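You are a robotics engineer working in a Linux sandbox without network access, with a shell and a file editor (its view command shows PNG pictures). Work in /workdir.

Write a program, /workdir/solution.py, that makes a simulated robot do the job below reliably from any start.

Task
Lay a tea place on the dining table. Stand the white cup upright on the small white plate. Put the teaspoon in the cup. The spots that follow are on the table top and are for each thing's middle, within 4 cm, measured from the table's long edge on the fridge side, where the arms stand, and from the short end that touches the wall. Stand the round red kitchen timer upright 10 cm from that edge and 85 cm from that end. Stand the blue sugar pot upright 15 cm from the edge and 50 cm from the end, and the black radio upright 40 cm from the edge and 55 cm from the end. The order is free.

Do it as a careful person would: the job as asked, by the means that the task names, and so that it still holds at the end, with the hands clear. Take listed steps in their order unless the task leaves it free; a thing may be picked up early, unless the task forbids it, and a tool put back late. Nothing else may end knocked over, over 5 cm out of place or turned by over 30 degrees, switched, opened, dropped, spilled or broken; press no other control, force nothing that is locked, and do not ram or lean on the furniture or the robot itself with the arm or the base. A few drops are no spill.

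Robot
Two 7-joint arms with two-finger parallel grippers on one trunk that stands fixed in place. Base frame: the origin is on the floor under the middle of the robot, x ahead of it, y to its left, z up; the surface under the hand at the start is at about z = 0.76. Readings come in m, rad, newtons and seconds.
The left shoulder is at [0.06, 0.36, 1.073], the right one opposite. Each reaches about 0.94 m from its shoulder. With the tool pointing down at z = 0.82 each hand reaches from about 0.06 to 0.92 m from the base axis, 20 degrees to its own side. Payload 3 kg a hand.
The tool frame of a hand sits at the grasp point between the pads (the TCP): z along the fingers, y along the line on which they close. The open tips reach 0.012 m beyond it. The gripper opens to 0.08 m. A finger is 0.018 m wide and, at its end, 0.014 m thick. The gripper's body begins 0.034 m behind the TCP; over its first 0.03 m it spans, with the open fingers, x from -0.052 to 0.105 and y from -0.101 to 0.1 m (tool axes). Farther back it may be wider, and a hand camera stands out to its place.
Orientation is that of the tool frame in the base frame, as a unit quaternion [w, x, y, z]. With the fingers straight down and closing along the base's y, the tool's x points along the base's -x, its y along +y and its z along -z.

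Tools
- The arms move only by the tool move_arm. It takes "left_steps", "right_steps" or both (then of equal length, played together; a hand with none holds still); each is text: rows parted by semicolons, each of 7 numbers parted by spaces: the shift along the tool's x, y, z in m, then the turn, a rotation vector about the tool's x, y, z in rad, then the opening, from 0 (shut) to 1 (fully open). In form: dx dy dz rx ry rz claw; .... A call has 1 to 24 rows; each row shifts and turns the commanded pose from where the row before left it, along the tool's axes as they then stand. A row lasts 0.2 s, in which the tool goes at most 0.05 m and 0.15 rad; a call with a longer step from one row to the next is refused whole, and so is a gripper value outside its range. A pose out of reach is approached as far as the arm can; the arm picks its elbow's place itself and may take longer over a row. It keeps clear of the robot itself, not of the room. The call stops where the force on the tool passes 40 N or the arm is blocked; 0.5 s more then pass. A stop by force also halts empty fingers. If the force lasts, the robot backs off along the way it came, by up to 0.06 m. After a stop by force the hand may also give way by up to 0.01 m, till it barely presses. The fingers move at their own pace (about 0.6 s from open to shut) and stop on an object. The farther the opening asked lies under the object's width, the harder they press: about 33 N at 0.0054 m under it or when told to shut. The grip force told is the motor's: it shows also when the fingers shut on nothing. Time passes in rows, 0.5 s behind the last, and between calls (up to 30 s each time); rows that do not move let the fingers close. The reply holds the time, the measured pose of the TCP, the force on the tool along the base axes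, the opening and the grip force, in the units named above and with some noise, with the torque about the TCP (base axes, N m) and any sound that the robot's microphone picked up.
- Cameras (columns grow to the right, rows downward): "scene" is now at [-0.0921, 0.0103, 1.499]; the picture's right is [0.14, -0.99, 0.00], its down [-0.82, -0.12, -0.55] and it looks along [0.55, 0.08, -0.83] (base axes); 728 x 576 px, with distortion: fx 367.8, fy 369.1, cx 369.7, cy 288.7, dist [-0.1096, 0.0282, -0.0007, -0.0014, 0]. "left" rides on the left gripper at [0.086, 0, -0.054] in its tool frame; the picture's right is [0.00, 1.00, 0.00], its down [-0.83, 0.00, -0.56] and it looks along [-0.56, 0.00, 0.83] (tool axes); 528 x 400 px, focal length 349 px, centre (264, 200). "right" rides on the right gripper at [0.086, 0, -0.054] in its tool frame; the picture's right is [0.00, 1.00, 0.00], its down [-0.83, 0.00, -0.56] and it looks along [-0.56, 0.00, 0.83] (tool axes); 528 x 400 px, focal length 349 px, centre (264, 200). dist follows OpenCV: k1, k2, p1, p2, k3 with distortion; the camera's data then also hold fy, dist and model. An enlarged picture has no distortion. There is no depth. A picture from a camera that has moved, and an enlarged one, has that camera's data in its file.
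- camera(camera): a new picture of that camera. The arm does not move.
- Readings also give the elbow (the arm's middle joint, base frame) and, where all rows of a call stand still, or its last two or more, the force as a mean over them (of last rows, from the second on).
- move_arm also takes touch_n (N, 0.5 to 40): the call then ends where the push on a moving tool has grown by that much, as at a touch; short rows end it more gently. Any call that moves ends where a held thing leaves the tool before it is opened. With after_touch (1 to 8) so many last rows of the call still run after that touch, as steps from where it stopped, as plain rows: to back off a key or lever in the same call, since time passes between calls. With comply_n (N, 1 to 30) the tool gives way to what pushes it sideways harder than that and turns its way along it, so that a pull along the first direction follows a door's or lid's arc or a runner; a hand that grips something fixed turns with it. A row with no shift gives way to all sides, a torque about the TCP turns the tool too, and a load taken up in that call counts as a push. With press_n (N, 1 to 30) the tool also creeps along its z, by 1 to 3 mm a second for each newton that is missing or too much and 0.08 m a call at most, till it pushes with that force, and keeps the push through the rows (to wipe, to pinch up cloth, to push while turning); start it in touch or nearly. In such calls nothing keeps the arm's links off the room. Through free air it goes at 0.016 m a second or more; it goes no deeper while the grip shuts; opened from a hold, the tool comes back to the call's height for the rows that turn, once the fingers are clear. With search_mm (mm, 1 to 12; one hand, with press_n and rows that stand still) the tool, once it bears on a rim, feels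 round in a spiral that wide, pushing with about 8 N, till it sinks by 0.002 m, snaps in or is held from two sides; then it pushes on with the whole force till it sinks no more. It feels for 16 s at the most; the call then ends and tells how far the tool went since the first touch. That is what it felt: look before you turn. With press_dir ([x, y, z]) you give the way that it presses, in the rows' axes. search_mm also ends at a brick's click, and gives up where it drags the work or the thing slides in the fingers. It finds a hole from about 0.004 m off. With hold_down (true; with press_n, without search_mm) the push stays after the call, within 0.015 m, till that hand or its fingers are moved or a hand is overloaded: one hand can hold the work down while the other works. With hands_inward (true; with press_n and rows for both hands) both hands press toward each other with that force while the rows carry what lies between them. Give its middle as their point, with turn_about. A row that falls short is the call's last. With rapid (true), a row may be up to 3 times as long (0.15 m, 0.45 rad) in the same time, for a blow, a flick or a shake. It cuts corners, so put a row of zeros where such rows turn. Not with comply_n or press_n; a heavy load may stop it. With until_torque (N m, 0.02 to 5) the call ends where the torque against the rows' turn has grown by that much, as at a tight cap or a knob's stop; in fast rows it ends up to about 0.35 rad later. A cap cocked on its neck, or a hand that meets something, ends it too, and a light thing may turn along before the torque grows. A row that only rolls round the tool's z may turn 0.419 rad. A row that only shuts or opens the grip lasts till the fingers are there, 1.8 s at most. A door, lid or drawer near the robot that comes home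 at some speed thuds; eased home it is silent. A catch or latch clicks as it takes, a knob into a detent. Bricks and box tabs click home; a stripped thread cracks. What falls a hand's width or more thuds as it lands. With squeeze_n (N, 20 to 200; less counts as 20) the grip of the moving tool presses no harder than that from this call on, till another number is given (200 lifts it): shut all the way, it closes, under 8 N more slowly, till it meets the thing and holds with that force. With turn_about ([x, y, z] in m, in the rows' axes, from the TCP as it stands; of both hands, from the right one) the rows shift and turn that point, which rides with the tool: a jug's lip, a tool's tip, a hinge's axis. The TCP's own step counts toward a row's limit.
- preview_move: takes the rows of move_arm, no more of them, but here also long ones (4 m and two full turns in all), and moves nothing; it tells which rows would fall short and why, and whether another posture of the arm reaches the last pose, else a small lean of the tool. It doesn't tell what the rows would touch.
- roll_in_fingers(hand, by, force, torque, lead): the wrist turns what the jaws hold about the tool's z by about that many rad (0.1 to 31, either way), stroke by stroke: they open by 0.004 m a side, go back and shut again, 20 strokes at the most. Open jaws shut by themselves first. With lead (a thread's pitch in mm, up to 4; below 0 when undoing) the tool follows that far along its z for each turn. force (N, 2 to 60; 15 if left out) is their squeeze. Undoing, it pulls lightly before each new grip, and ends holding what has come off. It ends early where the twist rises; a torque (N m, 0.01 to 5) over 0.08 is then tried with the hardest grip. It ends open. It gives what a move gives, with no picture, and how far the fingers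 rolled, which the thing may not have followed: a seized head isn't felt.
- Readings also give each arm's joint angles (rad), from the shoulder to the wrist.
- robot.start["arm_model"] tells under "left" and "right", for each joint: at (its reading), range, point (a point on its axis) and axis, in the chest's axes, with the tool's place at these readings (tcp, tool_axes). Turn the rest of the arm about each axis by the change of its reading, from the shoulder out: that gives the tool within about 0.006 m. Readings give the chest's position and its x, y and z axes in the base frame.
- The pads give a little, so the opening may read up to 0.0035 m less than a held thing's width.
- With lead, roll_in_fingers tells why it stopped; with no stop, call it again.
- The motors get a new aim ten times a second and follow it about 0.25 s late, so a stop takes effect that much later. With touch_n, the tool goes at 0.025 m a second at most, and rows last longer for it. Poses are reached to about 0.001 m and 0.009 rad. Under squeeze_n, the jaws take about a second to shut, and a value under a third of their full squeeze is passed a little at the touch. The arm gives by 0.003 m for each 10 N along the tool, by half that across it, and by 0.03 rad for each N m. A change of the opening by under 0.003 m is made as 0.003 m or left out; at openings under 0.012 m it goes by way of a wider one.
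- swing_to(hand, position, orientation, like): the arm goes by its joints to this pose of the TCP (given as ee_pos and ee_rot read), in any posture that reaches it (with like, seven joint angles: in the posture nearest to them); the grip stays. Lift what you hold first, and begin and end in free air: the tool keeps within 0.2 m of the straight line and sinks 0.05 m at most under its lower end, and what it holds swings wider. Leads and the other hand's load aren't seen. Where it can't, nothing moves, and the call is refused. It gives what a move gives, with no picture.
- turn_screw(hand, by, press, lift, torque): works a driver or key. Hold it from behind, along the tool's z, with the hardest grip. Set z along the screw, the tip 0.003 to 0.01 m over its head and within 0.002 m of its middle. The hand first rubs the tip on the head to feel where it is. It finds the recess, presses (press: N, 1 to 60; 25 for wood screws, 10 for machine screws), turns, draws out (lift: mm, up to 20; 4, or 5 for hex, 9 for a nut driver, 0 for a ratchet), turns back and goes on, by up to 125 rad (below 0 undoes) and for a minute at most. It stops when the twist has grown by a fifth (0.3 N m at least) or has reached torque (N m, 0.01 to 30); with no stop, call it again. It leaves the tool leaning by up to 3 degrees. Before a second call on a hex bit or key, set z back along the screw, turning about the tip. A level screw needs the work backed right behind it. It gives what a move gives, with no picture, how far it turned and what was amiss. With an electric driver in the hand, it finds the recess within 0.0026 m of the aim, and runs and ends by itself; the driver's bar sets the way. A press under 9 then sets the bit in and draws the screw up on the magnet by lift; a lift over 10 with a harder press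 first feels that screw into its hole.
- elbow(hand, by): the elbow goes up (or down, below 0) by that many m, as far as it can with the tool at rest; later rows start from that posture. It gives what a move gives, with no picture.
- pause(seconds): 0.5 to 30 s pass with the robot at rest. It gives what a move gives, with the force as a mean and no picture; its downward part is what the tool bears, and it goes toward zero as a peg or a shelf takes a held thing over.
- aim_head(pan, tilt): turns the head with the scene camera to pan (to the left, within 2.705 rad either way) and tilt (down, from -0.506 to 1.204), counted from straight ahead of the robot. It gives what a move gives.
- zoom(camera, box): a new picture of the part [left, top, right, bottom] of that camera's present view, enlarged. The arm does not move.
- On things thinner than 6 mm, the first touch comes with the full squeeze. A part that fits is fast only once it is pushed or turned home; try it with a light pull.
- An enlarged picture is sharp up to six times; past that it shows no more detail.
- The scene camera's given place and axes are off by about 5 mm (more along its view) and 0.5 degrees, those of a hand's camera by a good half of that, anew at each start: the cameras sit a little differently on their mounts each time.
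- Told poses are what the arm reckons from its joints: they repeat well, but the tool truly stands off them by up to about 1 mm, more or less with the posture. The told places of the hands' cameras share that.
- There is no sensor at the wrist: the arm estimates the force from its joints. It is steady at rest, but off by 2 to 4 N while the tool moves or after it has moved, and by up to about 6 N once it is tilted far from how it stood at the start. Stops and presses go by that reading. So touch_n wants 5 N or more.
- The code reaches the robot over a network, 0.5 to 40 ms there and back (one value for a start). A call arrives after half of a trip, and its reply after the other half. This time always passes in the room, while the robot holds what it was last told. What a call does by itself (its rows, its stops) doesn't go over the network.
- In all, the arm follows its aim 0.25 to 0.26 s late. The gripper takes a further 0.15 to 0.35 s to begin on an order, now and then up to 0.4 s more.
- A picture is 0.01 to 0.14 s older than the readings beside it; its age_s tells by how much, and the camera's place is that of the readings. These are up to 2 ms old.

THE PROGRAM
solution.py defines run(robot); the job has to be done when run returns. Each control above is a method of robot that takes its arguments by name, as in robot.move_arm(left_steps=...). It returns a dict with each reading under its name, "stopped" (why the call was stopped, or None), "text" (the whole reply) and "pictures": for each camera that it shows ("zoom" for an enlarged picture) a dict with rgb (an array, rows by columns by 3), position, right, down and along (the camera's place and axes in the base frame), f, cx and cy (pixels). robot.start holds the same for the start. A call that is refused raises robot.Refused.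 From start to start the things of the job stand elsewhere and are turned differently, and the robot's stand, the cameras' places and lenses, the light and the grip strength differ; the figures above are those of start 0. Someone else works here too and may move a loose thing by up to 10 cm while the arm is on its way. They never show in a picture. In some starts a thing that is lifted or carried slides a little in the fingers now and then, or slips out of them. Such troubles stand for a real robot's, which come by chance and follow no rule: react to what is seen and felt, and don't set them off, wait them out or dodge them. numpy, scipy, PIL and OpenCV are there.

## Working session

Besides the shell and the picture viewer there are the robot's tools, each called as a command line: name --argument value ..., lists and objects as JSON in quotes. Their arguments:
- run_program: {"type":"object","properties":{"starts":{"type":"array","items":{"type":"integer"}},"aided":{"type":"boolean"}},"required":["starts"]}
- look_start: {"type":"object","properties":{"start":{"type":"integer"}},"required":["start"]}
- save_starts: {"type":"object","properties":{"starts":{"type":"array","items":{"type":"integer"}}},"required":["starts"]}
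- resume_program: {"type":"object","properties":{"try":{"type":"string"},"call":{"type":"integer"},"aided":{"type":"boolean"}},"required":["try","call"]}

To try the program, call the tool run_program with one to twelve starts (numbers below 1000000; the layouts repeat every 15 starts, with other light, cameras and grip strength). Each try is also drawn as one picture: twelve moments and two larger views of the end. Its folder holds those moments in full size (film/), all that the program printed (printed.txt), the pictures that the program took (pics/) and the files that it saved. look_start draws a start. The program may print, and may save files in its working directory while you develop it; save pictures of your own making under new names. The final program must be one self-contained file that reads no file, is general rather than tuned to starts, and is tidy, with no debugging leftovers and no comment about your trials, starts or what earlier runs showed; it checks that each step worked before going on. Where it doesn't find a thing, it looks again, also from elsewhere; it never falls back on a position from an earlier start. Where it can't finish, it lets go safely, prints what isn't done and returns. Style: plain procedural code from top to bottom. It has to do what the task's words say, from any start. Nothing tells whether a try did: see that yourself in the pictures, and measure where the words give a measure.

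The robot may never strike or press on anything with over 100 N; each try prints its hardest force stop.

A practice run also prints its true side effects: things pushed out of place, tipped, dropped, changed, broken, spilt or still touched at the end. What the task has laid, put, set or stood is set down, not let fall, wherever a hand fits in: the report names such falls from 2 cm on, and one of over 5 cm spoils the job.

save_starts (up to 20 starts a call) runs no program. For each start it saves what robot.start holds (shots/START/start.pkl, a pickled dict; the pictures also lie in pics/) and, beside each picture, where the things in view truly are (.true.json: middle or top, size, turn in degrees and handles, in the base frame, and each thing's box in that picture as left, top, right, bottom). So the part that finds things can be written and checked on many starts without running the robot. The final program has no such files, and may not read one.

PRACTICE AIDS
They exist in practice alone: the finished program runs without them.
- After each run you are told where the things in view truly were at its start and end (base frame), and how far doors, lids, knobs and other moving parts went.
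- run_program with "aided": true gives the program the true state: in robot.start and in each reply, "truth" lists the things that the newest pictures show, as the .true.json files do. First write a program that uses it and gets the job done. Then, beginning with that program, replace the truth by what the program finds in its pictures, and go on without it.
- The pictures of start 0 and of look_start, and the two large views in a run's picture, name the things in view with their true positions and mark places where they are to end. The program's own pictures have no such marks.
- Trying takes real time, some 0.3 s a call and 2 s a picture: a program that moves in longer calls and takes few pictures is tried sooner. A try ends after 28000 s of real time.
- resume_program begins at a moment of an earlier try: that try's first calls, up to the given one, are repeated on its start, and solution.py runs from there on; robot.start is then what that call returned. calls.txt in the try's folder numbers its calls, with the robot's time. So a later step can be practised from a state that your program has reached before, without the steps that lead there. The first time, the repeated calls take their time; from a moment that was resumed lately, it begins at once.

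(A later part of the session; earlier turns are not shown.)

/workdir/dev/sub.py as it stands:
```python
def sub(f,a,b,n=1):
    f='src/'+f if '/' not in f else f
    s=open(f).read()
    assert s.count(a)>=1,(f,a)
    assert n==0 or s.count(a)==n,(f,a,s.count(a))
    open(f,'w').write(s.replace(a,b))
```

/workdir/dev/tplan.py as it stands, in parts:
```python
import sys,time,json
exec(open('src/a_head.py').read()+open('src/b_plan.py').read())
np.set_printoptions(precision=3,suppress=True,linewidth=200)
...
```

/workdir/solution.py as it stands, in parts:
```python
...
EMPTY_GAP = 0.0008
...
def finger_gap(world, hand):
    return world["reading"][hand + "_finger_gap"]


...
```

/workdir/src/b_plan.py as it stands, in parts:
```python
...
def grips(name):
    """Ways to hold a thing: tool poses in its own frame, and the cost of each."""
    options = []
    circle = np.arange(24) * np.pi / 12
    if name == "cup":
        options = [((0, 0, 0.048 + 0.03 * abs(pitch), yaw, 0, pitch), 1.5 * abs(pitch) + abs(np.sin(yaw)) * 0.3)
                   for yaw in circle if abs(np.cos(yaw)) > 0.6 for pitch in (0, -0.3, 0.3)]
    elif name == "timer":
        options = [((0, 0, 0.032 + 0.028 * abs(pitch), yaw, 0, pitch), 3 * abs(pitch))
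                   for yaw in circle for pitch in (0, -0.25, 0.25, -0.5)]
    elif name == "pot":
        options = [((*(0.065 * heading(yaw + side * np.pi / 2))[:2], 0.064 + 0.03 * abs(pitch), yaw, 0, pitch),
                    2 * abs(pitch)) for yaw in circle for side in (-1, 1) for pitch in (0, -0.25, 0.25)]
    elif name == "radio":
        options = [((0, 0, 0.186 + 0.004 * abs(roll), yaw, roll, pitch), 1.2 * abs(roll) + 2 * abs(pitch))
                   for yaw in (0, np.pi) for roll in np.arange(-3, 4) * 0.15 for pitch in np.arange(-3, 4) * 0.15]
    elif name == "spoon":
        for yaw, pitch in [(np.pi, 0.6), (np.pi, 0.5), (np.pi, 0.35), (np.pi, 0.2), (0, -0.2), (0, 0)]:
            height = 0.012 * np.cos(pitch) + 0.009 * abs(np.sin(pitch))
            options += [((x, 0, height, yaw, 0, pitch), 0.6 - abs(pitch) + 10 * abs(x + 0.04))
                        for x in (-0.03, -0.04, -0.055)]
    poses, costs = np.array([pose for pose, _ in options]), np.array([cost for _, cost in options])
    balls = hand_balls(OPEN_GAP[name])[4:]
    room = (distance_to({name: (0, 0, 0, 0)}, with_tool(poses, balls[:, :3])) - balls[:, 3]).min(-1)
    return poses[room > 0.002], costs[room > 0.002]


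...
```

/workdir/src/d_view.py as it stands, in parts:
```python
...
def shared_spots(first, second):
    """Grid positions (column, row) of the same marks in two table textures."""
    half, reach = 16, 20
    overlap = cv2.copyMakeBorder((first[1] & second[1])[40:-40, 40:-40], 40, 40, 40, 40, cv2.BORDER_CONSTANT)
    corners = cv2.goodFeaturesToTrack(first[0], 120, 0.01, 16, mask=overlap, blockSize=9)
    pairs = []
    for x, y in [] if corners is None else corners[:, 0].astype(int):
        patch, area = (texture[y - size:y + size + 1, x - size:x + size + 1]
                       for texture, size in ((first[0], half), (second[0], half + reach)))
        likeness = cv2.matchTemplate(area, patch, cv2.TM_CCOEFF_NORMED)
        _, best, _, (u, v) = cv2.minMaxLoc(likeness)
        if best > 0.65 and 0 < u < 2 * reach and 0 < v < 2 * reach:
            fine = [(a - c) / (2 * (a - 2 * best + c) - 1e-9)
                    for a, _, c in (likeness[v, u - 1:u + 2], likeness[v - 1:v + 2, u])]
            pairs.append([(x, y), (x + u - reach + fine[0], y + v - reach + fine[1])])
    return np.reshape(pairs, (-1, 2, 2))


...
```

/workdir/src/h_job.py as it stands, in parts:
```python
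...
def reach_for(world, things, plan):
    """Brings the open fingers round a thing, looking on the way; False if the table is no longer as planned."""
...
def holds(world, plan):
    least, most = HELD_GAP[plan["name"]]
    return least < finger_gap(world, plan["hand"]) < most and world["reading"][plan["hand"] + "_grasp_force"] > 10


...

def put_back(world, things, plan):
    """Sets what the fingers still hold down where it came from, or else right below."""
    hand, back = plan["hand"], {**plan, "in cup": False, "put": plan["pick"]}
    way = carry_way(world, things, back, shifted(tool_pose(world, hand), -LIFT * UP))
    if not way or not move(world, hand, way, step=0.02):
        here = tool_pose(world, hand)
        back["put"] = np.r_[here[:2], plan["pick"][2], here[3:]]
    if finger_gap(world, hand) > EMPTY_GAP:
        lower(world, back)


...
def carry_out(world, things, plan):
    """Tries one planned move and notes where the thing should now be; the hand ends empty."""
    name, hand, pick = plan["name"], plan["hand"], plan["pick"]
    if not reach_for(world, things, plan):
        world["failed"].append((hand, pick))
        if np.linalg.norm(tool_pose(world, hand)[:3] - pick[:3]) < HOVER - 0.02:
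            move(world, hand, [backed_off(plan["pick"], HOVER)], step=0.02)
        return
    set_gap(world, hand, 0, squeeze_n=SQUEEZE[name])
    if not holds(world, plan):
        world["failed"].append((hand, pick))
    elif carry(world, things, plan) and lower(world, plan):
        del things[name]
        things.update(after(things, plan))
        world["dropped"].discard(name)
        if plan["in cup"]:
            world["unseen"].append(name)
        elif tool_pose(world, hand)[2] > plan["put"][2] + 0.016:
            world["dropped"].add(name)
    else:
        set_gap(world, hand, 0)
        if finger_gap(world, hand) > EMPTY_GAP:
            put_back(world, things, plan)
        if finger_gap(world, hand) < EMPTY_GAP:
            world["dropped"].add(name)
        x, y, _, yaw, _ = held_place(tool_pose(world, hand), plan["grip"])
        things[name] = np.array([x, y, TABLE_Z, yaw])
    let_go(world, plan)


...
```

```bash
cd /workdir && python - <<'E'
exec(open('dev/sub.py').read())
b='b_plan.py'
sub(b,'circle = np.arange(24) * np.pi / 12','yaws = np.arange(24) * np.pi / 12')
sub(b,'for yaw in circle','for yaw in yaws',3)
sub('d_view.py','patch, area = (','mark, area = (')
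sub('d_view.py','''                       for texture, size in''','''                      for texture, size in''')
sub('d_view.py','cv2.matchTemplate(area, patch,','cv2.matchTemplate(area, mark,')
E
cat src/[a-h]_*.py > solution.py; cp solution.py solution_v1.py; python -c "import solution"
```

```text
(no output)
```

run_program --starts '[100,101,102,103,104,105,106,107,108,109,110,111]'

```text
start 100: the program ran to its end; ended at 367 s after 223 calls; force stops 0; side effects: none; picture: runs/018_start100/film.png
truly, at the start (base frame, m): tea cup middle [0.46, -0.176, 0.795], turned -39.0 degrees; dessert plate middle [0.457, 0.0, 0.772], turned -79.0 degrees; teaspoon middle [0.644, 0.374, 0.764], turned -153.0 degrees; kitchen timer middle [0.488, 0.154, 0.777], turned -164.0 degrees; sugar pot middle [0.439, 0.331, 0.803], turned 94.0 degrees; radio middle [0.681, -0.285, 0.856], turned -81.0 degrees; radio volume knob middle [0.639, -0.345, 0.816], turned to 0.0 degrees (shut 0.0, open 270.0); recipe file middle [0.5, 0.52, 0.915], turned 98.0 degrees; radio tuning knob middle [0.646, -0.391, 0.816], turned to 0.0 degrees (shut 0.0, open 270.0); dial middle [0.488, 0.154, 0.808], turned to 0.0 degrees (shut 0.0, open 355.0)
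truly, at the end (base frame, m): tea cup middle [0.47, -0.013, 0.799], turned -40.0 degrees; dessert plate middle [0.457, 0.0, 0.772], turned -79.0 degrees; teaspoon middle [0.444, 0.012, 0.825], turned -50.0 degrees; kitchen timer middle [0.435, -0.14, 0.777], turned -149.0 degrees; dining table top [0.715, -0.205, 0.76], turned 90.0 degrees; sugar pot middle [0.485, 0.209, 0.803], turned 90.0 degrees; radio middle [0.74, 0.165, 0.856], turned -50.0 degrees; recipe file middle [0.5, 0.52, 0.915], turned 98.0 degrees
truly, parts that move: radio volume knob turns from 0 (shut) to 270 (open) degrees: 0 at the start, 0 to 0 on the way, 0 at the end; radio tuning knob turns from 0 (shut) to 270 (open) degrees: 0 at the start, 0 to 0 on the way, 0 at the end; dial turns from 0 (shut) to 355 (open) degrees: 0 at the start, 0 to 12.3 on the way, 1 at the end
The tea place is laid.

start 101: the program ran to its end; ended at 374 s after 216 calls; force stops 0; side effects: none; picture: runs/018_start101/film.png
truly, at the start (base frame, m): tea cup middle [0.506, -0.279, 0.795], turned 151.0 degrees; dessert plate middle [0.544, -0.04, 0.772], turned -101.0 degrees; teaspoon middle [0.398, 0.085, 0.764], turned -101.0 degrees; kitchen timer middle [0.58, 0.359, 0.777], turned 65.0 degrees; dining table top [0.715, -0.255, 0.76], turned 90.0 degrees; sugar pot middle [0.431, 0.28, 0.803], turned 110.0 degrees; radio middle [0.892, -0.248, 0.856], turned 178.0 degrees; recipe file middle [0.5, 0.47, 0.915], turned 98.0 degrees; dial middle [0.58, 0.359, 0.808], turned to 0.0 degrees (shut 0.0, open 355.0); radio tuning knob middle [0.795, -0.193, 0.816], turned to 0.0 degrees (shut 0.0, open 270.0); radio volume knob middle [0.841, -0.195, 0.816], turned to 0.0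 degrees (shut 0.0, open 270.0)
truly, at the end (base frame, m): tea cup middle [0.527, -0.031, 0.8], turned 151.0 degrees; dessert plate middle [0.544, -0.04, 0.772], turned -101.0 degrees; teaspoon middle [0.528, -0.048, 0.826], turned 21.0 degrees; kitchen timer middle [0.438, -0.196, 0.777], turned -69.0 degrees; dining table top [0.715, -0.255, 0.76], turned 90.0 degrees; sugar pot middle [0.485, 0.157, 0.803], turned 114.0 degrees; radio middle [0.738, 0.106, 0.856], turned -152.0 degrees; recipe file middle [0.5, 0.47, 0.915], turned 98.0 degrees
truly, parts that move: dial turns from 0 (shut) to 355 (open) degrees: 0 at the start, 0 to 0.1 on the way, 0.1 at the end; radio tuning knob turns from 0 (shut) to 270 (open) degrees: 0 at the start, 0 to 0 on the way, 0 at the end; radio volume knob turns from 0 (shut) to 270 (open) degrees: 0 at the start, 0 to 0 on the way, 0 at the end
The tea place is laid.

start 102: the program ran to its end; ended at 474 s after 277 calls; force stops 0; side effects: none; picture: runs/018_start102/film.png
truly, at the start (base frame, m): tea cup middle [0.34, -0.247, 0.795], turned -121.0 degrees; dessert plate middle [0.408, 0.013, 0.772], turned 99.0 degrees; teaspoon middle [0.51, 0.189, 0.764], turned 90.0 degrees; kitchen timer middle [0.559, 0.342, 0.777], turned -97.0 degrees; dining table top [0.665, -0.205, 0.76], turned 90.0 degrees; sugar pot middle [0.377, 0.234, 0.803], turned -114.0 degrees; radio middle [0.787, -0.169, 0.856], turned 96.0 degrees; dial middle [0.559, 0.342, 0.808], turned to 0.0 degrees (shut 0.0, open 355.0); recipe file middle [0.45, 0.52, 0.915], turned 98.0 degrees; radio tuning knob middle [0.828, -0.065, 0.816], turned to 0.0 degrees (shut 0.0, open 270.0)
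truly, at the end (base frame, m): tea cup middle [0.399, -0.001, 0.799], turned -121.0 degrees; dessert plate middle [0.408, 0.013, 0.772], turned 99.0 degrees; teaspoon middle [0.396, 0.002, 0.825], turned 49.0 degrees; kitchen timer middle [0.383, -0.141, 0.777], turned -95.0 degrees; dining table top [0.665, -0.205, 0.76], turned 90.0 degrees; sugar pot middle [0.425, 0.215, 0.803], turned -123.0 degrees; radio middle [0.681, 0.158, 0.856], turned 128.0 degrees; recipe file middle [0.45, 0.52, 0.915], turned 98.0 degrees
truly, parts that move: dial turns from 0 (shut) to 355 (open) degrees: 0 at the start, 0 to 0 on the way, 0 at the end; radio tuning knob turns from 0 (shut) to 270 (open) degrees: 0 at the start, 0 to 0 on the way, 0 at the end
The tea place is laid.

start 103: the program ran to its end; ended at 348 s after 204 calls; force stops 0; side effects: none; picture: runs/018_start103/film.png
truly, at the start (base frame, m): tea cup middle [0.424, -0.392, 0.795], turned -11.0 degrees; dessert plate middle [0.598, -0.078, 0.772], turned 111.0 degrees; teaspoon middle [0.613, 0.11, 0.764], turned -179.0 degrees; kitchen timer middle [0.576, 0.285, 0.777], turned 108.0 degrees; dining table top [0.715, -0.255, 0.76], turned 90.0 degrees; sugar pot middle [0.436, 0.294, 0.803], turned 104.0 degrees; radio middle [0.84, -0.274, 0.856], turned 53.0 degrees; dial middle [0.576, 0.285, 0.808], turned to 0.0 degrees (shut 0.0, open 355.0); recipe file middle [0.5, 0.47, 0.915], turned 98.0 degrees
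truly, at the end (base frame, m): tea cup middle [0.616, -0.082, 0.799], turned -12.0 degrees; dessert plate middle [0.599, -0.078, 0.772], turned 111.0 degrees; teaspoon middle [0.609, -0.091, 0.826], turned 134.0 degrees; kitchen timer middle [0.439, -0.194, 0.777], turned 107.0 degrees; dining table top [0.715, -0.255, 0.76], turned 90.0 degrees; sugar pot middle [0.484, 0.158, 0.803], turned 117.0 degrees; radio middle [0.732, 0.106, 0.856], turned 113.0 degrees; recipe file middle [0.5, 0.47, 0.915], turned 98.0 degrees
truly, parts that move: dial turns from 0 (shut) to 355 (open) degrees: 0 at the start, 0 to 0 on the way, 0 at the end
The tea place is laid.

start 104: the program ran to its end; ended at 479 s after 259 calls; force stops 0; side effects: none; picture: runs/018_start104/film.png
truly, at the start (base frame, m): tea cup middle [0.77, 0.05, 0.795], turned 60.0 degrees; dessert plate middle [0.537, 0.046, 0.772], turned 175.0 degrees; teaspoon middle [0.447, 0.322, 0.764], turned 100.0 degrees; kitchen timer middle [0.786, 0.374, 0.777], turned 152.0 degrees; sugar pot middle [0.609, 0.427, 0.803], turned 97.0 degrees; radio middle [0.812, -0.116, 0.856], turned -7.0 degrees; recipe file middle [0.55, 0.57, 0.915], turned 98.0 degrees; dial middle [0.786, 0.374, 0.808], turned to 0.0 degrees (shut 0.0, open 355.0)
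truly, at the end (base frame, m): tea cup middle [0.552, 0.06, 0.799], turned 43.0 degrees; dessert plate middle [0.537, 0.047, 0.772], turned 175.0 degrees; teaspoon middle [0.552, 0.037, 0.825], turned 143.0 degrees; kitchen timer middle [0.485, -0.09, 0.777], turned 151.0 degrees; dining table top [0.765, -0.155, 0.76], turned 90.0 degrees; sugar pot middle [0.536, 0.261, 0.803], turned 98.0 degrees; radio middle [0.779, 0.218, 0.856], turned 23.0 degrees; recipe file middle [0.55, 0.57, 0.915], turned 98.0 degrees
truly, parts that move: dial turns from 0 (shut) to 355 (open) degrees: 0 at the start, 0 to 0 on the way, 0 at the end; radio volume knob turns from 0 (shut) to 270 (open) degrees: 0 at the start, 0 to 0 on the way, 0 at the end; radio tuning knob turns from 0 (shut) to 270 (open) degrees: 0 at the start, 0 to 0 on the way, 0 at the end
The tea place is laid.

start 105: the program ran to its end; ended at 269 s after 160 calls; force stops 0; side effects: none; picture: runs/018_start105/film.png
truly, at the start (base frame, m): tea cup middle [0.451, -0.373, 0.795], turned 161.0 degrees; dessert plate middle [0.638, -0.139, 0.772], turned 91.0 degrees; teaspoon middle [0.56, 0.189, 0.764], turned 90.0 degrees; kitchen timer middle [0.661, 0.421, 0.777], turned 178.0 degrees; dining table top [0.715, -0.205, 0.76], turned 90.0 degrees; sugar pot middle [0.43, 0.25, 0.803], turned -169.0 degrees; radio middle [0.84, -0.289, 0.856], turned 121.0 degrees; dial middle [0.661, 0.421, 0.808], turned to 0.0 degrees (shut 0.0, open 355.0); recipe file middle [0.5, 0.52, 0.915], turned 98.0 degrees
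truly, at the end (base frame, m): tea cup middle [0.622, -0.132, 0.8], turned 160.0 degrees; dessert plate middle [0.638, -0.139, 0.772], turned 90.0 degrees; teaspoon middle [0.653, -0.151, 0.826], turned 135.0 degrees; kitchen timer middle [0.435, -0.137, 0.777], turned 147.0 degrees; dining table top [0.715, -0.205, 0.76], turned 90.0 degrees; sugar pot middle [0.488, 0.214, 0.803], turned -166.0 degrees; radio middle [0.732, 0.158, 0.856], turned 136.0 degrees; recipe file middle [0.5, 0.52, 0.915], turned 98.0 degrees
truly, parts that move: dial turns from 0 (shut) to 355 (open) degrees: 0 at the start, 0 to 0 on the way, 0 at the end; radio tuning knob turns from 0 (shut) to 270 (open) degrees: 0 at the start, 0 to 0 on the way, 0 at the end
The tea place is laid.

start 106: the program ran to its end; ended at 383 s after 240 calls; force stops 0; side effects: none; picture: runs/018_start106/film.png
truly, at the start (base frame, m): tea cup middle [0.437, -0.385, 0.795], turned -113.0 degrees; dessert plate middle [0.426, -0.052, 0.772], turned -10.0 degrees; teaspoon middle [0.716, 0.316, 0.764], turned -15.0 degrees; kitchen timer middle [0.65, 0.23, 0.777], turned 90.0 degrees; dining table top [0.715, -0.255, 0.76], turned 90.0 degrees; sugar pot middle [0.453, 0.237, 0.803], turned -10.0 degrees; radio middle [0.733, -0.207, 0.856], turned -100.0 degrees; dial middle [0.65, 0.23, 0.808], turned to 0.0 degrees (shut 0.0, open 355.0); recipe file middle [0.5, 0.47, 0.915], turned 98.0 degrees; radio tuning knob middle [0.665, -0.296, 0.816], turned to 0.0 degrees (shut 0.0, open 270.0); radio volume knob middle [0.673, -0.25, 0.816], turned to 0.0 degrees (shut 0.0, open 270.0)
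truly, at the end (base frame, m): tea cup middle [0.422, -0.072, 0.799], turned -103.0 degrees; dessert plate middle [0.426, -0.052, 0.772], turned -10.0 degrees; teaspoon middle [0.413, -0.042, 0.825], turned -43.0 degrees; kitchen timer middle [0.434, -0.19, 0.777], turned 81.0 degrees; dining table top [0.715, -0.255, 0.76], turned 90.0 degrees; sugar pot middle [0.487, 0.159, 0.803], turned -12.0 degrees; radio middle [0.738, 0.113, 0.856], turned -55.0 degrees; recipe file middle [0.5, 0.47, 0.915], turned 98.0 degrees
truly, parts that move: dial turns from 0 (shut) to 355 (open) degrees: 0 at the start, 0 to 2.4 on the way, 0.9 at the end; radio tuning knob turns from 0 (shut) to 270 (open) degrees: 0 at the start, 0 to 0 on the way, 0 at the end; radio volume knob turns from 0 (shut) to 270 (open) degrees: 0 at the start, 0 to 0 on the way, 0 at the end
The tea place is laid.

start 107: the program ran to its end; ended at 311 s after 189 calls; force stops 0; side effects: none; picture: runs/018_start107/film.png
truly, at the start (base frame, m): tea cup middle [0.426, -0.322, 0.795], turned -100.0 degrees; dessert plate middle [0.49, 0.02, 0.772], turned 90.0 degrees; teaspoon middle [0.559, 0.38, 0.764], turned 10.0 degrees; kitchen timer middle [0.822, 0.343, 0.777], turned -52.0 degrees; dining table top [0.665, -0.205, 0.76], turned 90.0 degrees; sugar pot middle [0.364, 0.299, 0.803], turned -110.0 degrees; radio middle [0.843, -0.087, 0.856], turned -7.0 degrees; recipe file middle [0.45, 0.52, 0.915], turned 98.0 degrees
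truly, at the end (base frame, m): tea cup middle [0.487, 0.003, 0.799], turned -100.0 degrees; dessert plate middle [0.49, 0.02, 0.772], turned 90.0 degrees; teaspoon middle [0.475, 0.03, 0.825], turned -35.0 degrees; kitchen timer middle [0.386, -0.14, 0.777], turned -53.0 degrees; dining table top [0.665, -0.205, 0.76], turned 90.0 degrees; sugar pot middle [0.435, 0.214, 0.803], turned -116.0 degrees; radio middle [0.686, 0.168, 0.856], turned 7.0 degrees; recipe file middle [0.45, 0.52, 0.915], turned 98.0 degrees
truly, parts that move: dial turns from 0 (shut) to 355 (open) degrees: 0 at the start, 0 to 0.1 on the way, 0.1 at the end; radio volume knob turns from 0 (shut) to 270 (open) degrees: 0 at the start, 0 to 0 on the way, 0 at the end; radio tuning knob turns from 0 (shut) to 270 (open) degrees: 0 at the start, 0 to 0 on the way, 0 at the end; left balance pan turns from -7 (shut) to 7 (open) degrees: -0 at the start, -0 to -0 on the way, -0 at the end
The tea place is laid.

start 108: the program ran to its end; ended at 275 s after 163 calls; force stops 0; side effects: none; picture: runs/018_start108/film.png
truly, at the start (base frame, m): tea cup middle [0.467, -0.288, 0.795], turned -48.0 degrees; dessert plate middle [0.374, -0.05, 0.772], turned 162.0 degrees; teaspoon middle [0.54, -0.009, 0.764], turned -65.0 degrees; kitchen timer middle [0.528, 0.283, 0.777], turned -179.0 degrees; dining table top [0.665, -0.255, 0.76], turned 90.0 degrees; sugar pot middle [0.374, 0.298, 0.803], turned 17.0 degrees; radio middle [0.865, -0.209, 0.856], turned 4.0 degrees; dial middle [0.528, 0.283, 0.808], turned to 0.0 degrees (shut 0.0, open 355.0); recipe file middle [0.45, 0.47, 0.915], turned 98.0 degrees
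truly, at the end (base frame, m): tea cup middle [0.386, -0.064, 0.799], turned -48.0 degrees; dessert plate middle [0.375, -0.051, 0.772], turned 162.0 degrees; teaspoon middle [0.361, -0.038, 0.826], turned -49.0 degrees; kitchen timer middle [0.384, -0.191, 0.777], turned 121.0 degrees; dining table top [0.665, -0.255, 0.76], turned 90.0 degrees; sugar pot middle [0.432, 0.16, 0.803], turned 24.0 degrees; radio middle [0.682, 0.115, 0.856], turned 33.0 degrees; recipe file middle [0.45, 0.47, 0.915], turned 98.0 degrees
truly, parts that move: dial turns from 0 (shut) to 355 (open) degrees: 0 at the start, 0 to 0.1 on the way, 0.1 at the end
The tea place is laid.

start 109: the program ran to its end; ended at 263 s after 161 calls; force stops 0; side effects: none; picture: runs/018_start109/film.png
truly, at the start (base frame, m): tea cup middle [0.461, -0.273, 0.795], turned -102.0 degrees; dessert plate middle [0.39, -0.047, 0.772], turned 177.0 degrees; teaspoon middle [0.57, 0.249, 0.764], turned 152.0 degrees; kitchen timer middle [0.439, 0.178, 0.777], turned 34.0 degrees; dining table top [0.665, -0.255, 0.76], turned 90.0 degrees; sugar pot middle [0.416, 0.333, 0.803], turned 177.0 degrees; radio middle [0.875, -0.099, 0.856], turned 48.0 degrees; recipe file middle [0.45, 0.47, 0.915], turned 98.0 degrees; dial middle [0.439, 0.178, 0.808], turned to 0.0 degrees (shut 0.0, open 355.0)
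truly, at the end (base frame, m): tea cup middle [0.387, -0.066, 0.799], turned -98.0 degrees; dessert plate middle [0.39, -0.047, 0.772], turned 177.0 degrees; teaspoon middle [0.403, -0.058, 0.826], turned 133.0 degrees; kitchen timer middle [0.385, -0.188, 0.777], turned 19.0 degrees; dining table top [0.665, -0.255, 0.76], turned 90.0 degrees; sugar pot middle [0.434, 0.161, 0.803], turned -174.0 degrees; radio middle [0.68, 0.115, 0.856], turned 62.0 degrees; recipe file middle [0.45, 0.47, 0.915], turned 98.0 degrees
truly, parts that move: dial turns from 0 (shut) to 355 (open) degrees: 0 at the start, 0 to 0 on the way, 0 at the end
The tea place is laid.

start 110: the program ran to its end; ended at 268 s after 160 calls; force stops 0; side effects: none; picture: runs/018_start110/film.png
truly, at the start (base frame, m): tea cup middle [0.655, -0.281, 0.795], turned -12.0 degrees; dessert plate middle [0.419, 0.018, 0.772], turned -82.0 degrees; teaspoon middle [0.493, 0.206, 0.764], turned 162.0 degrees; kitchen timer middle [0.65, 0.353, 0.777], turned -138.0 degrees; dining table top [0.715, -0.205, 0.76], turned 90.0 degrees; sugar pot middle [0.437, 0.329, 0.803], turned -83.0 degrees; radio middle [0.815, -0.329, 0.856], turned -105.0 degrees; dial middle [0.65, 0.353, 0.808], turned to 0.0 degrees (shut 0.0, open 355.0); recipe file middle [0.5, 0.52, 0.915], turned 98.0 degrees; radio volume knob middle [0.751, -0.366, 0.816], turned to 0.0 degrees (shut 0.0, open 270.0); radio tuning knob middle [0.739, -0.411, 0.816], turned to 0.0 degrees (shut 0.0, open 270.0)
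truly, at the end (base frame, m): tea cup middle [0.438, 0.013, 0.8], turned -12.0 degrees; dessert plate middle [0.42, 0.018, 0.772], turned -82.0 degrees; teaspoon middle [0.431, 0.004, 0.826], turned 129.0 degrees; kitchen timer middle [0.436, -0.141, 0.777], turned -137.0 degrees; dining table top [0.715, -0.205, 0.76], turned 90.0 degrees; sugar pot middle [0.486, 0.209, 0.803], turned -78.0 degrees; radio middle [0.737, 0.159, 0.856], turned -74.0 degrees; recipe file middle [0.5, 0.52, 0.915], turned 98.0 degrees
truly, parts that move: dial turns from 0 (shut) to 355 (open) degrees: 0 at the start, 0 to 0 on the way, 0 at the end; radio volume knob turns from 0 (shut) to 270 (open) degrees: 0 at the start, 0 to 0 on the way, 0 at the end; radio tuning knob turns from 0 (shut) to 270 (open) degrees: 0 at the start, 0 to 0 on the way, 0 at the end
The tea place is laid.

start 111: the program ran to its end; ended at 272 s after 160 calls; force stops 0; side effects: none; picture: runs/018_start111/film.png
truly, at the start (base frame, m): tea cup middle [0.59, -0.349, 0.795], turned 135.0 degrees; dessert plate middle [0.489, 0.003, 0.772], turned -91.0 degrees; teaspoon middle [0.641, 0.382, 0.764], turned -118.0 degrees; kitchen timer middle [0.731, 0.401, 0.777], turned 0.0 degrees; dining table top [0.715, -0.205, 0.76], turned 90.0 degrees; sugar pot middle [0.432, 0.22, 0.803], turned -4.0 degrees; radio middle [0.774, -0.136, 0.856], turned 111.0 degrees; recipe file middle [0.5, 0.52, 0.915], turned 98.0 degrees; dial middle [0.731, 0.401, 0.808], turned to 0.0 degrees (shut 0.0, open 355.0); radio tuning knob middle [0.786, -0.026, 0.816], turned to 0.0 degrees (shut 0.0, open 270.0)
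truly, at the end (base frame, m): tea cup middle [0.477, 0.014, 0.799], turned 139.0 degrees; dessert plate middle [0.489, 0.003, 0.772], turned -91.0 degrees; teaspoon middle [0.479, 0.014, 0.825], turned -45.0 degrees; kitchen timer middle [0.433, -0.139, 0.777], turned 0.0 degrees; dining table top [0.715, -0.205, 0.76], turned 90.0 degrees; sugar pot middle [0.486, 0.212, 0.803], turned 6.0 degrees; radio middle [0.734, 0.157, 0.856], turned 127.0 degrees; recipe file middle [0.5, 0.52, 0.915], turned 98.0 degrees
truly, parts that move: dial turns from 0 (shut) to 355 (open) degrees: 0 at the start, 0 to 0 on the way, 0 at the end; radio tuning knob turns from 0 (shut) to 270 (open) degrees: 0 at the start, 0 to 0 on the way, 0 at the end
The tea place is laid.
```

```bash
cd /workdir && ls runs/018_start100 && head -c 900 runs/018_start100/calls.txt; echo; for s in 100 101 102 103 104 105 106 107 108 109 110 111; do echo "$s left-tool: $(grep -c 'left the tool' runs/018_start$s/calls.txt) squeezes: $(grep -c squeeze_n runs/018_start$s/calls.txt)"; done
```

```text
calls.txt
film
film.png
pics
printed.txt
solution.py
1 0.8 s move_arm
2 2.6 s swing_to
3 3.5 s move_arm
4 6.2 s swing_to
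5 7.3 s aim_head
6 7.3 s camera
7 7.4 s zoom
8 7.5 s zoom
9 9.0 s move_arm
10 9.0 s camera
11 12.5 s move_arm
12 12.5 s camera
13 17.3 s move_arm
14 17.3 s camera
15 18.2 s move_arm
16 21.0 s swing_to
17 23.7 s move_arm
18 23.7 s camera
19 27.2 s move_arm
20 27.2 s camera
21 32.1 s move_arm
22 32.1 s camera
23 33.8 s move_arm
24 37.2 s swing_to
25 67.2 s preview_move
26 71.9 s move_arm
27 73.0 s elbow
28 73.0 s camera
29 73.0 s zoom
30 75.1 s move_arm
31 75.2 s camera
32 77.7 s move_arm
33 77.7 s camera
34 77.8 s zoom
35 77.8 s zoom
36 83.0 s move_arm
37 84.1 s move_arm
38 84.2 s camera
39 86.2 s move_arm
40 86.2 s camera
41 86.3 s zoom
42 87.3 s move_arm
43 89.3 s move_arm
44 90.5 s move_arm
45 92.0 s move_arm
46 93.9 s move_arm
47 96.3 s swing_to
48 96.3 s zoom
49 96.3 s zoom
50 101.8 s preview_move
51 105.8 s move_arm
100 left-tool: 0 squeezes: 0
101 left-tool: 0 squeezes: 0
102 left-tool: 0 squeezes: 0
103 left-tool: 0 squeezes: 0
104 left-tool: 0 squeezes: 0
105 left-tool: 0 squeezes: 0
106 left-tool: 0 squeezes: 0
107 left-tool: 0 squeezes: 0
108 left-tool: 0 squeezes: 0
109 left-tool: 0 squeezes: 0
110 left-tool: 0 squeezes: 0
111 left-tool: 0 squeezes: 0
```

View /workdir/runs/018_start100/film.png

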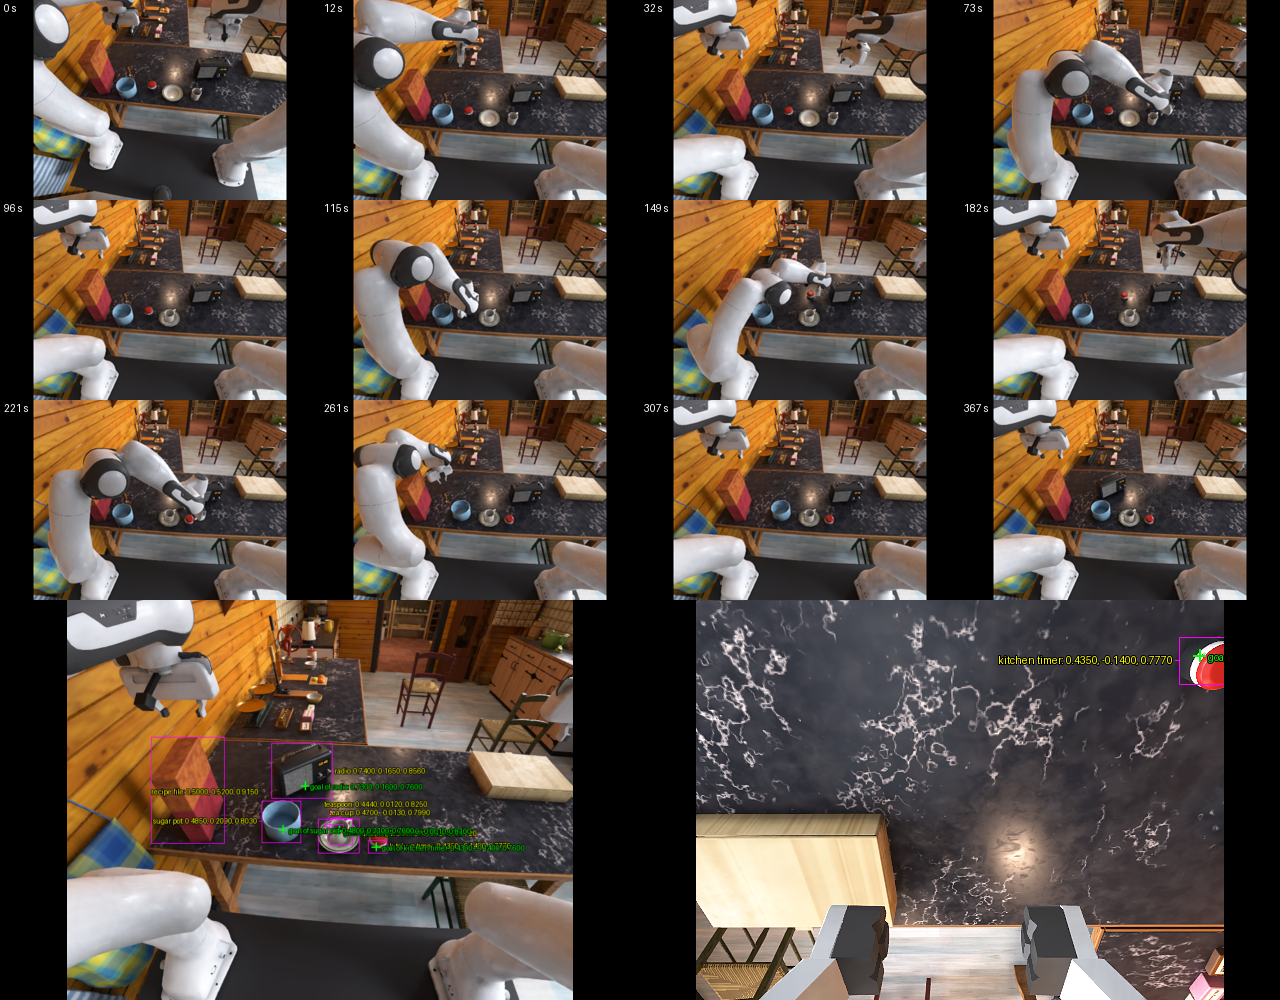

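```bash
cd /workdir && sed -n 50,125p runs/018_start100/calls.txt | awk '{printf "%s:%s:%s  ",$1,$2,$4}'; echo; ls runs/018_start100/pics | grep png | sed -n 1,200p | tr '\n' ' ' | cut -c1-2500
```

```text
50:101.8:preview_move  51:105.8:move_arm  52:105.8:camera  53:105.8:zoom  54:108.1:move_arm  55:108.2:camera  56:110.7:move_arm  57:110.8:camera  58:110.8:zoom  59:110.9:zoom  60:115.4:move_arm  61:116.4:move_arm  62:116.4:camera  63:117.2:move_arm  64:118.0:move_arm  65:118.7:move_arm  66:119.7:move_arm  67:120.6:move_arm  68:121.9:move_arm  69:123.9:move_arm  70:126.8:swing_to  71:126.8:zoom  72:126.8:zoom  73:132.0:preview_move  74:136.0:move_arm  75:136.0:camera  76:136.0:zoom  77:137.5:move_arm  78:137.6:camera  79:140.2:move_arm  80:140.2:camera  81:140.2:zoom  82:140.3:zoom  83:144.6:move_arm  84:145.6:move_arm  85:145.6:camera  86:148.6:move_arm  87:149.3:move_arm  88:152.9:move_arm  89:154.2:move_arm  90:156.3:move_arm  91:159.2:swing_to  92:159.2:zoom  93:159.3:zoom  94:162.9:move_arm  95:162.9:camera  96:166.3:move_arm  97:166.3:camera  98:171.1:move_arm  99:171.1:camera  100:172.9:move_arm  101:176.4:swing_to  102:178.3:move_arm  103:178.3:camera  104:181.7:move_arm  105:181.7:camera  106:186.5:move_arm  107:186.5:camera  108:187.6:move_arm  109:190.9:swing_to  110:197.8:preview_move  111:201.1:move_arm  112:201.2:camera  113:201.2:zoom  114:202.7:move_arm  115:202.7:camera  116:205.3:move_arm  117:205.3:camera  118:205.4:zoom  119:205.4:zoom  120:209.2:move_arm  121:210.1:move_arm  122:210.1:camera  123:214.1:move_arm  124:214.1:camera  125:214.2:zoom  
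000_left.png 000_right.png 000_scene.png 007_scene.png 008_zoom.png 009_zoom.png 011_left.png 014_left.png 016_left.png 022_right.png 024_right.png 027_right.png 036_left.png 037_zoom.png 039_left.png 041_left.png 042_zoom.png 043_zoom.png 047_left.png 049_left.png 050_zoom.png 059_zoom.png 060_zoom.png 064_left.png 065_zoom.png 068_left.png 070_left.png 071_zoom.png 072_zoom.png 076_left.png 086_zoom.png 087_zoom.png 091_left.png 092_zoom.png 094_left.png 097_left.png 098_zoom.png 099_zoom.png 102_left.png 111_zoom.png 112_zoom.png 114_left.png 116_left.png 119_left.png 123_right.png 126_right.png 128_right.png 134_left.png 135_zoom.png 137_left.png 139_left.png 140_zoom.png 141_zoom.png 145_left.png 147_left.png 148_zoom.png 157_zoom.png 158_zoom.png 161_left.png 162_zoom.png 165_left.png 167_left.png 168_zoom.png 169_zoom.png 172_left.png 174_left.png 175_zoom.png 183_zoom.png 184_zoom.png 189_left.png 190_zoom.png 192_left.png 194_left.png 195_zoom.png 196_zoom.png 203_left.png 204_zoom.png 212_zoom.png 213_zoom.png 215_left.png 217_left.png 219_left.png 224_right.png 226_right.png 228_right.png 234_right.png 235_zoom.png 237_right.png 239_right.png 240_zoom.png 241_zoom.png 246_right.png 247_zoom.png 254_zoom.png 255_zoom.png 
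```

```bash
cd /workdir && cat > dev/sheet.py <<'E'
import sys,cv2,numpy as np
run=sys.argv[1];ims=[]
for n in sys.argv[2:]:
    im=cv2.resize(cv2.imread(f'{run}/pics/{n}.png'),(400,300));cv2.putText(im,n,(5,20),0,0.6,(0,255,255),2);ims.append(im)
while len(ims)%3: ims.append(0*ims[0])
cv2.imwrite('dev/sheet.png',np.vstack([np.hstack(ims[i:i+3]) for i in range(0,len(ims),3)]))
E
python dev/sheet.py runs/018_start100 070_left 076_left 086_zoom 097_left 102_left 111_zoom
```

```text
(no output)
```

View /workdir/dev/sheet.png

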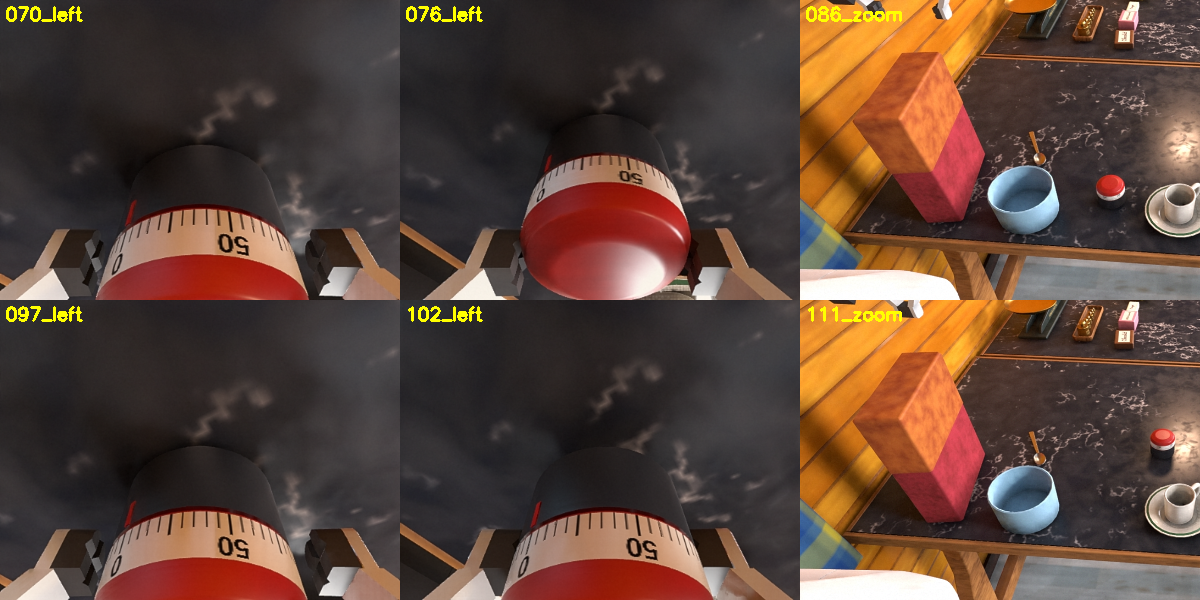

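```bash
cd /workdir && python - <<'E'
exec(open('dev/sub.py').read())
h='h_job.py'
sub(h,'''    if not reach_for(world, things, plan):
        world["failed"]''','''    if not reach_for(world, things, plan):
        print(f"Things are not as planned at the {name}; looking again.")
        world["failed"]''')
sub(h,'''    if not holds(world, plan):
        world["failed"]''','''    if not holds(world, plan):
        print(f"The fingers missed the {name}.")
        world["failed"]''')
sub(h,'''            put_back(world, things, plan)
        if finger_gap(world, hand) < EMPTY_GAP:
''','''            print(f"The {name} has slid in the fingers or has no clear way; putting it back.")
            put_back(world, things, plan)
        if finger_gap(world, hand) < EMPTY_GAP:
            print(f"The {name} has slipped out of the fingers.")
''')
E
cat src/[a-h]_*.py src/dev_wrap.py > solution.py; python -c "import solution"
```

```text
(no output)
```

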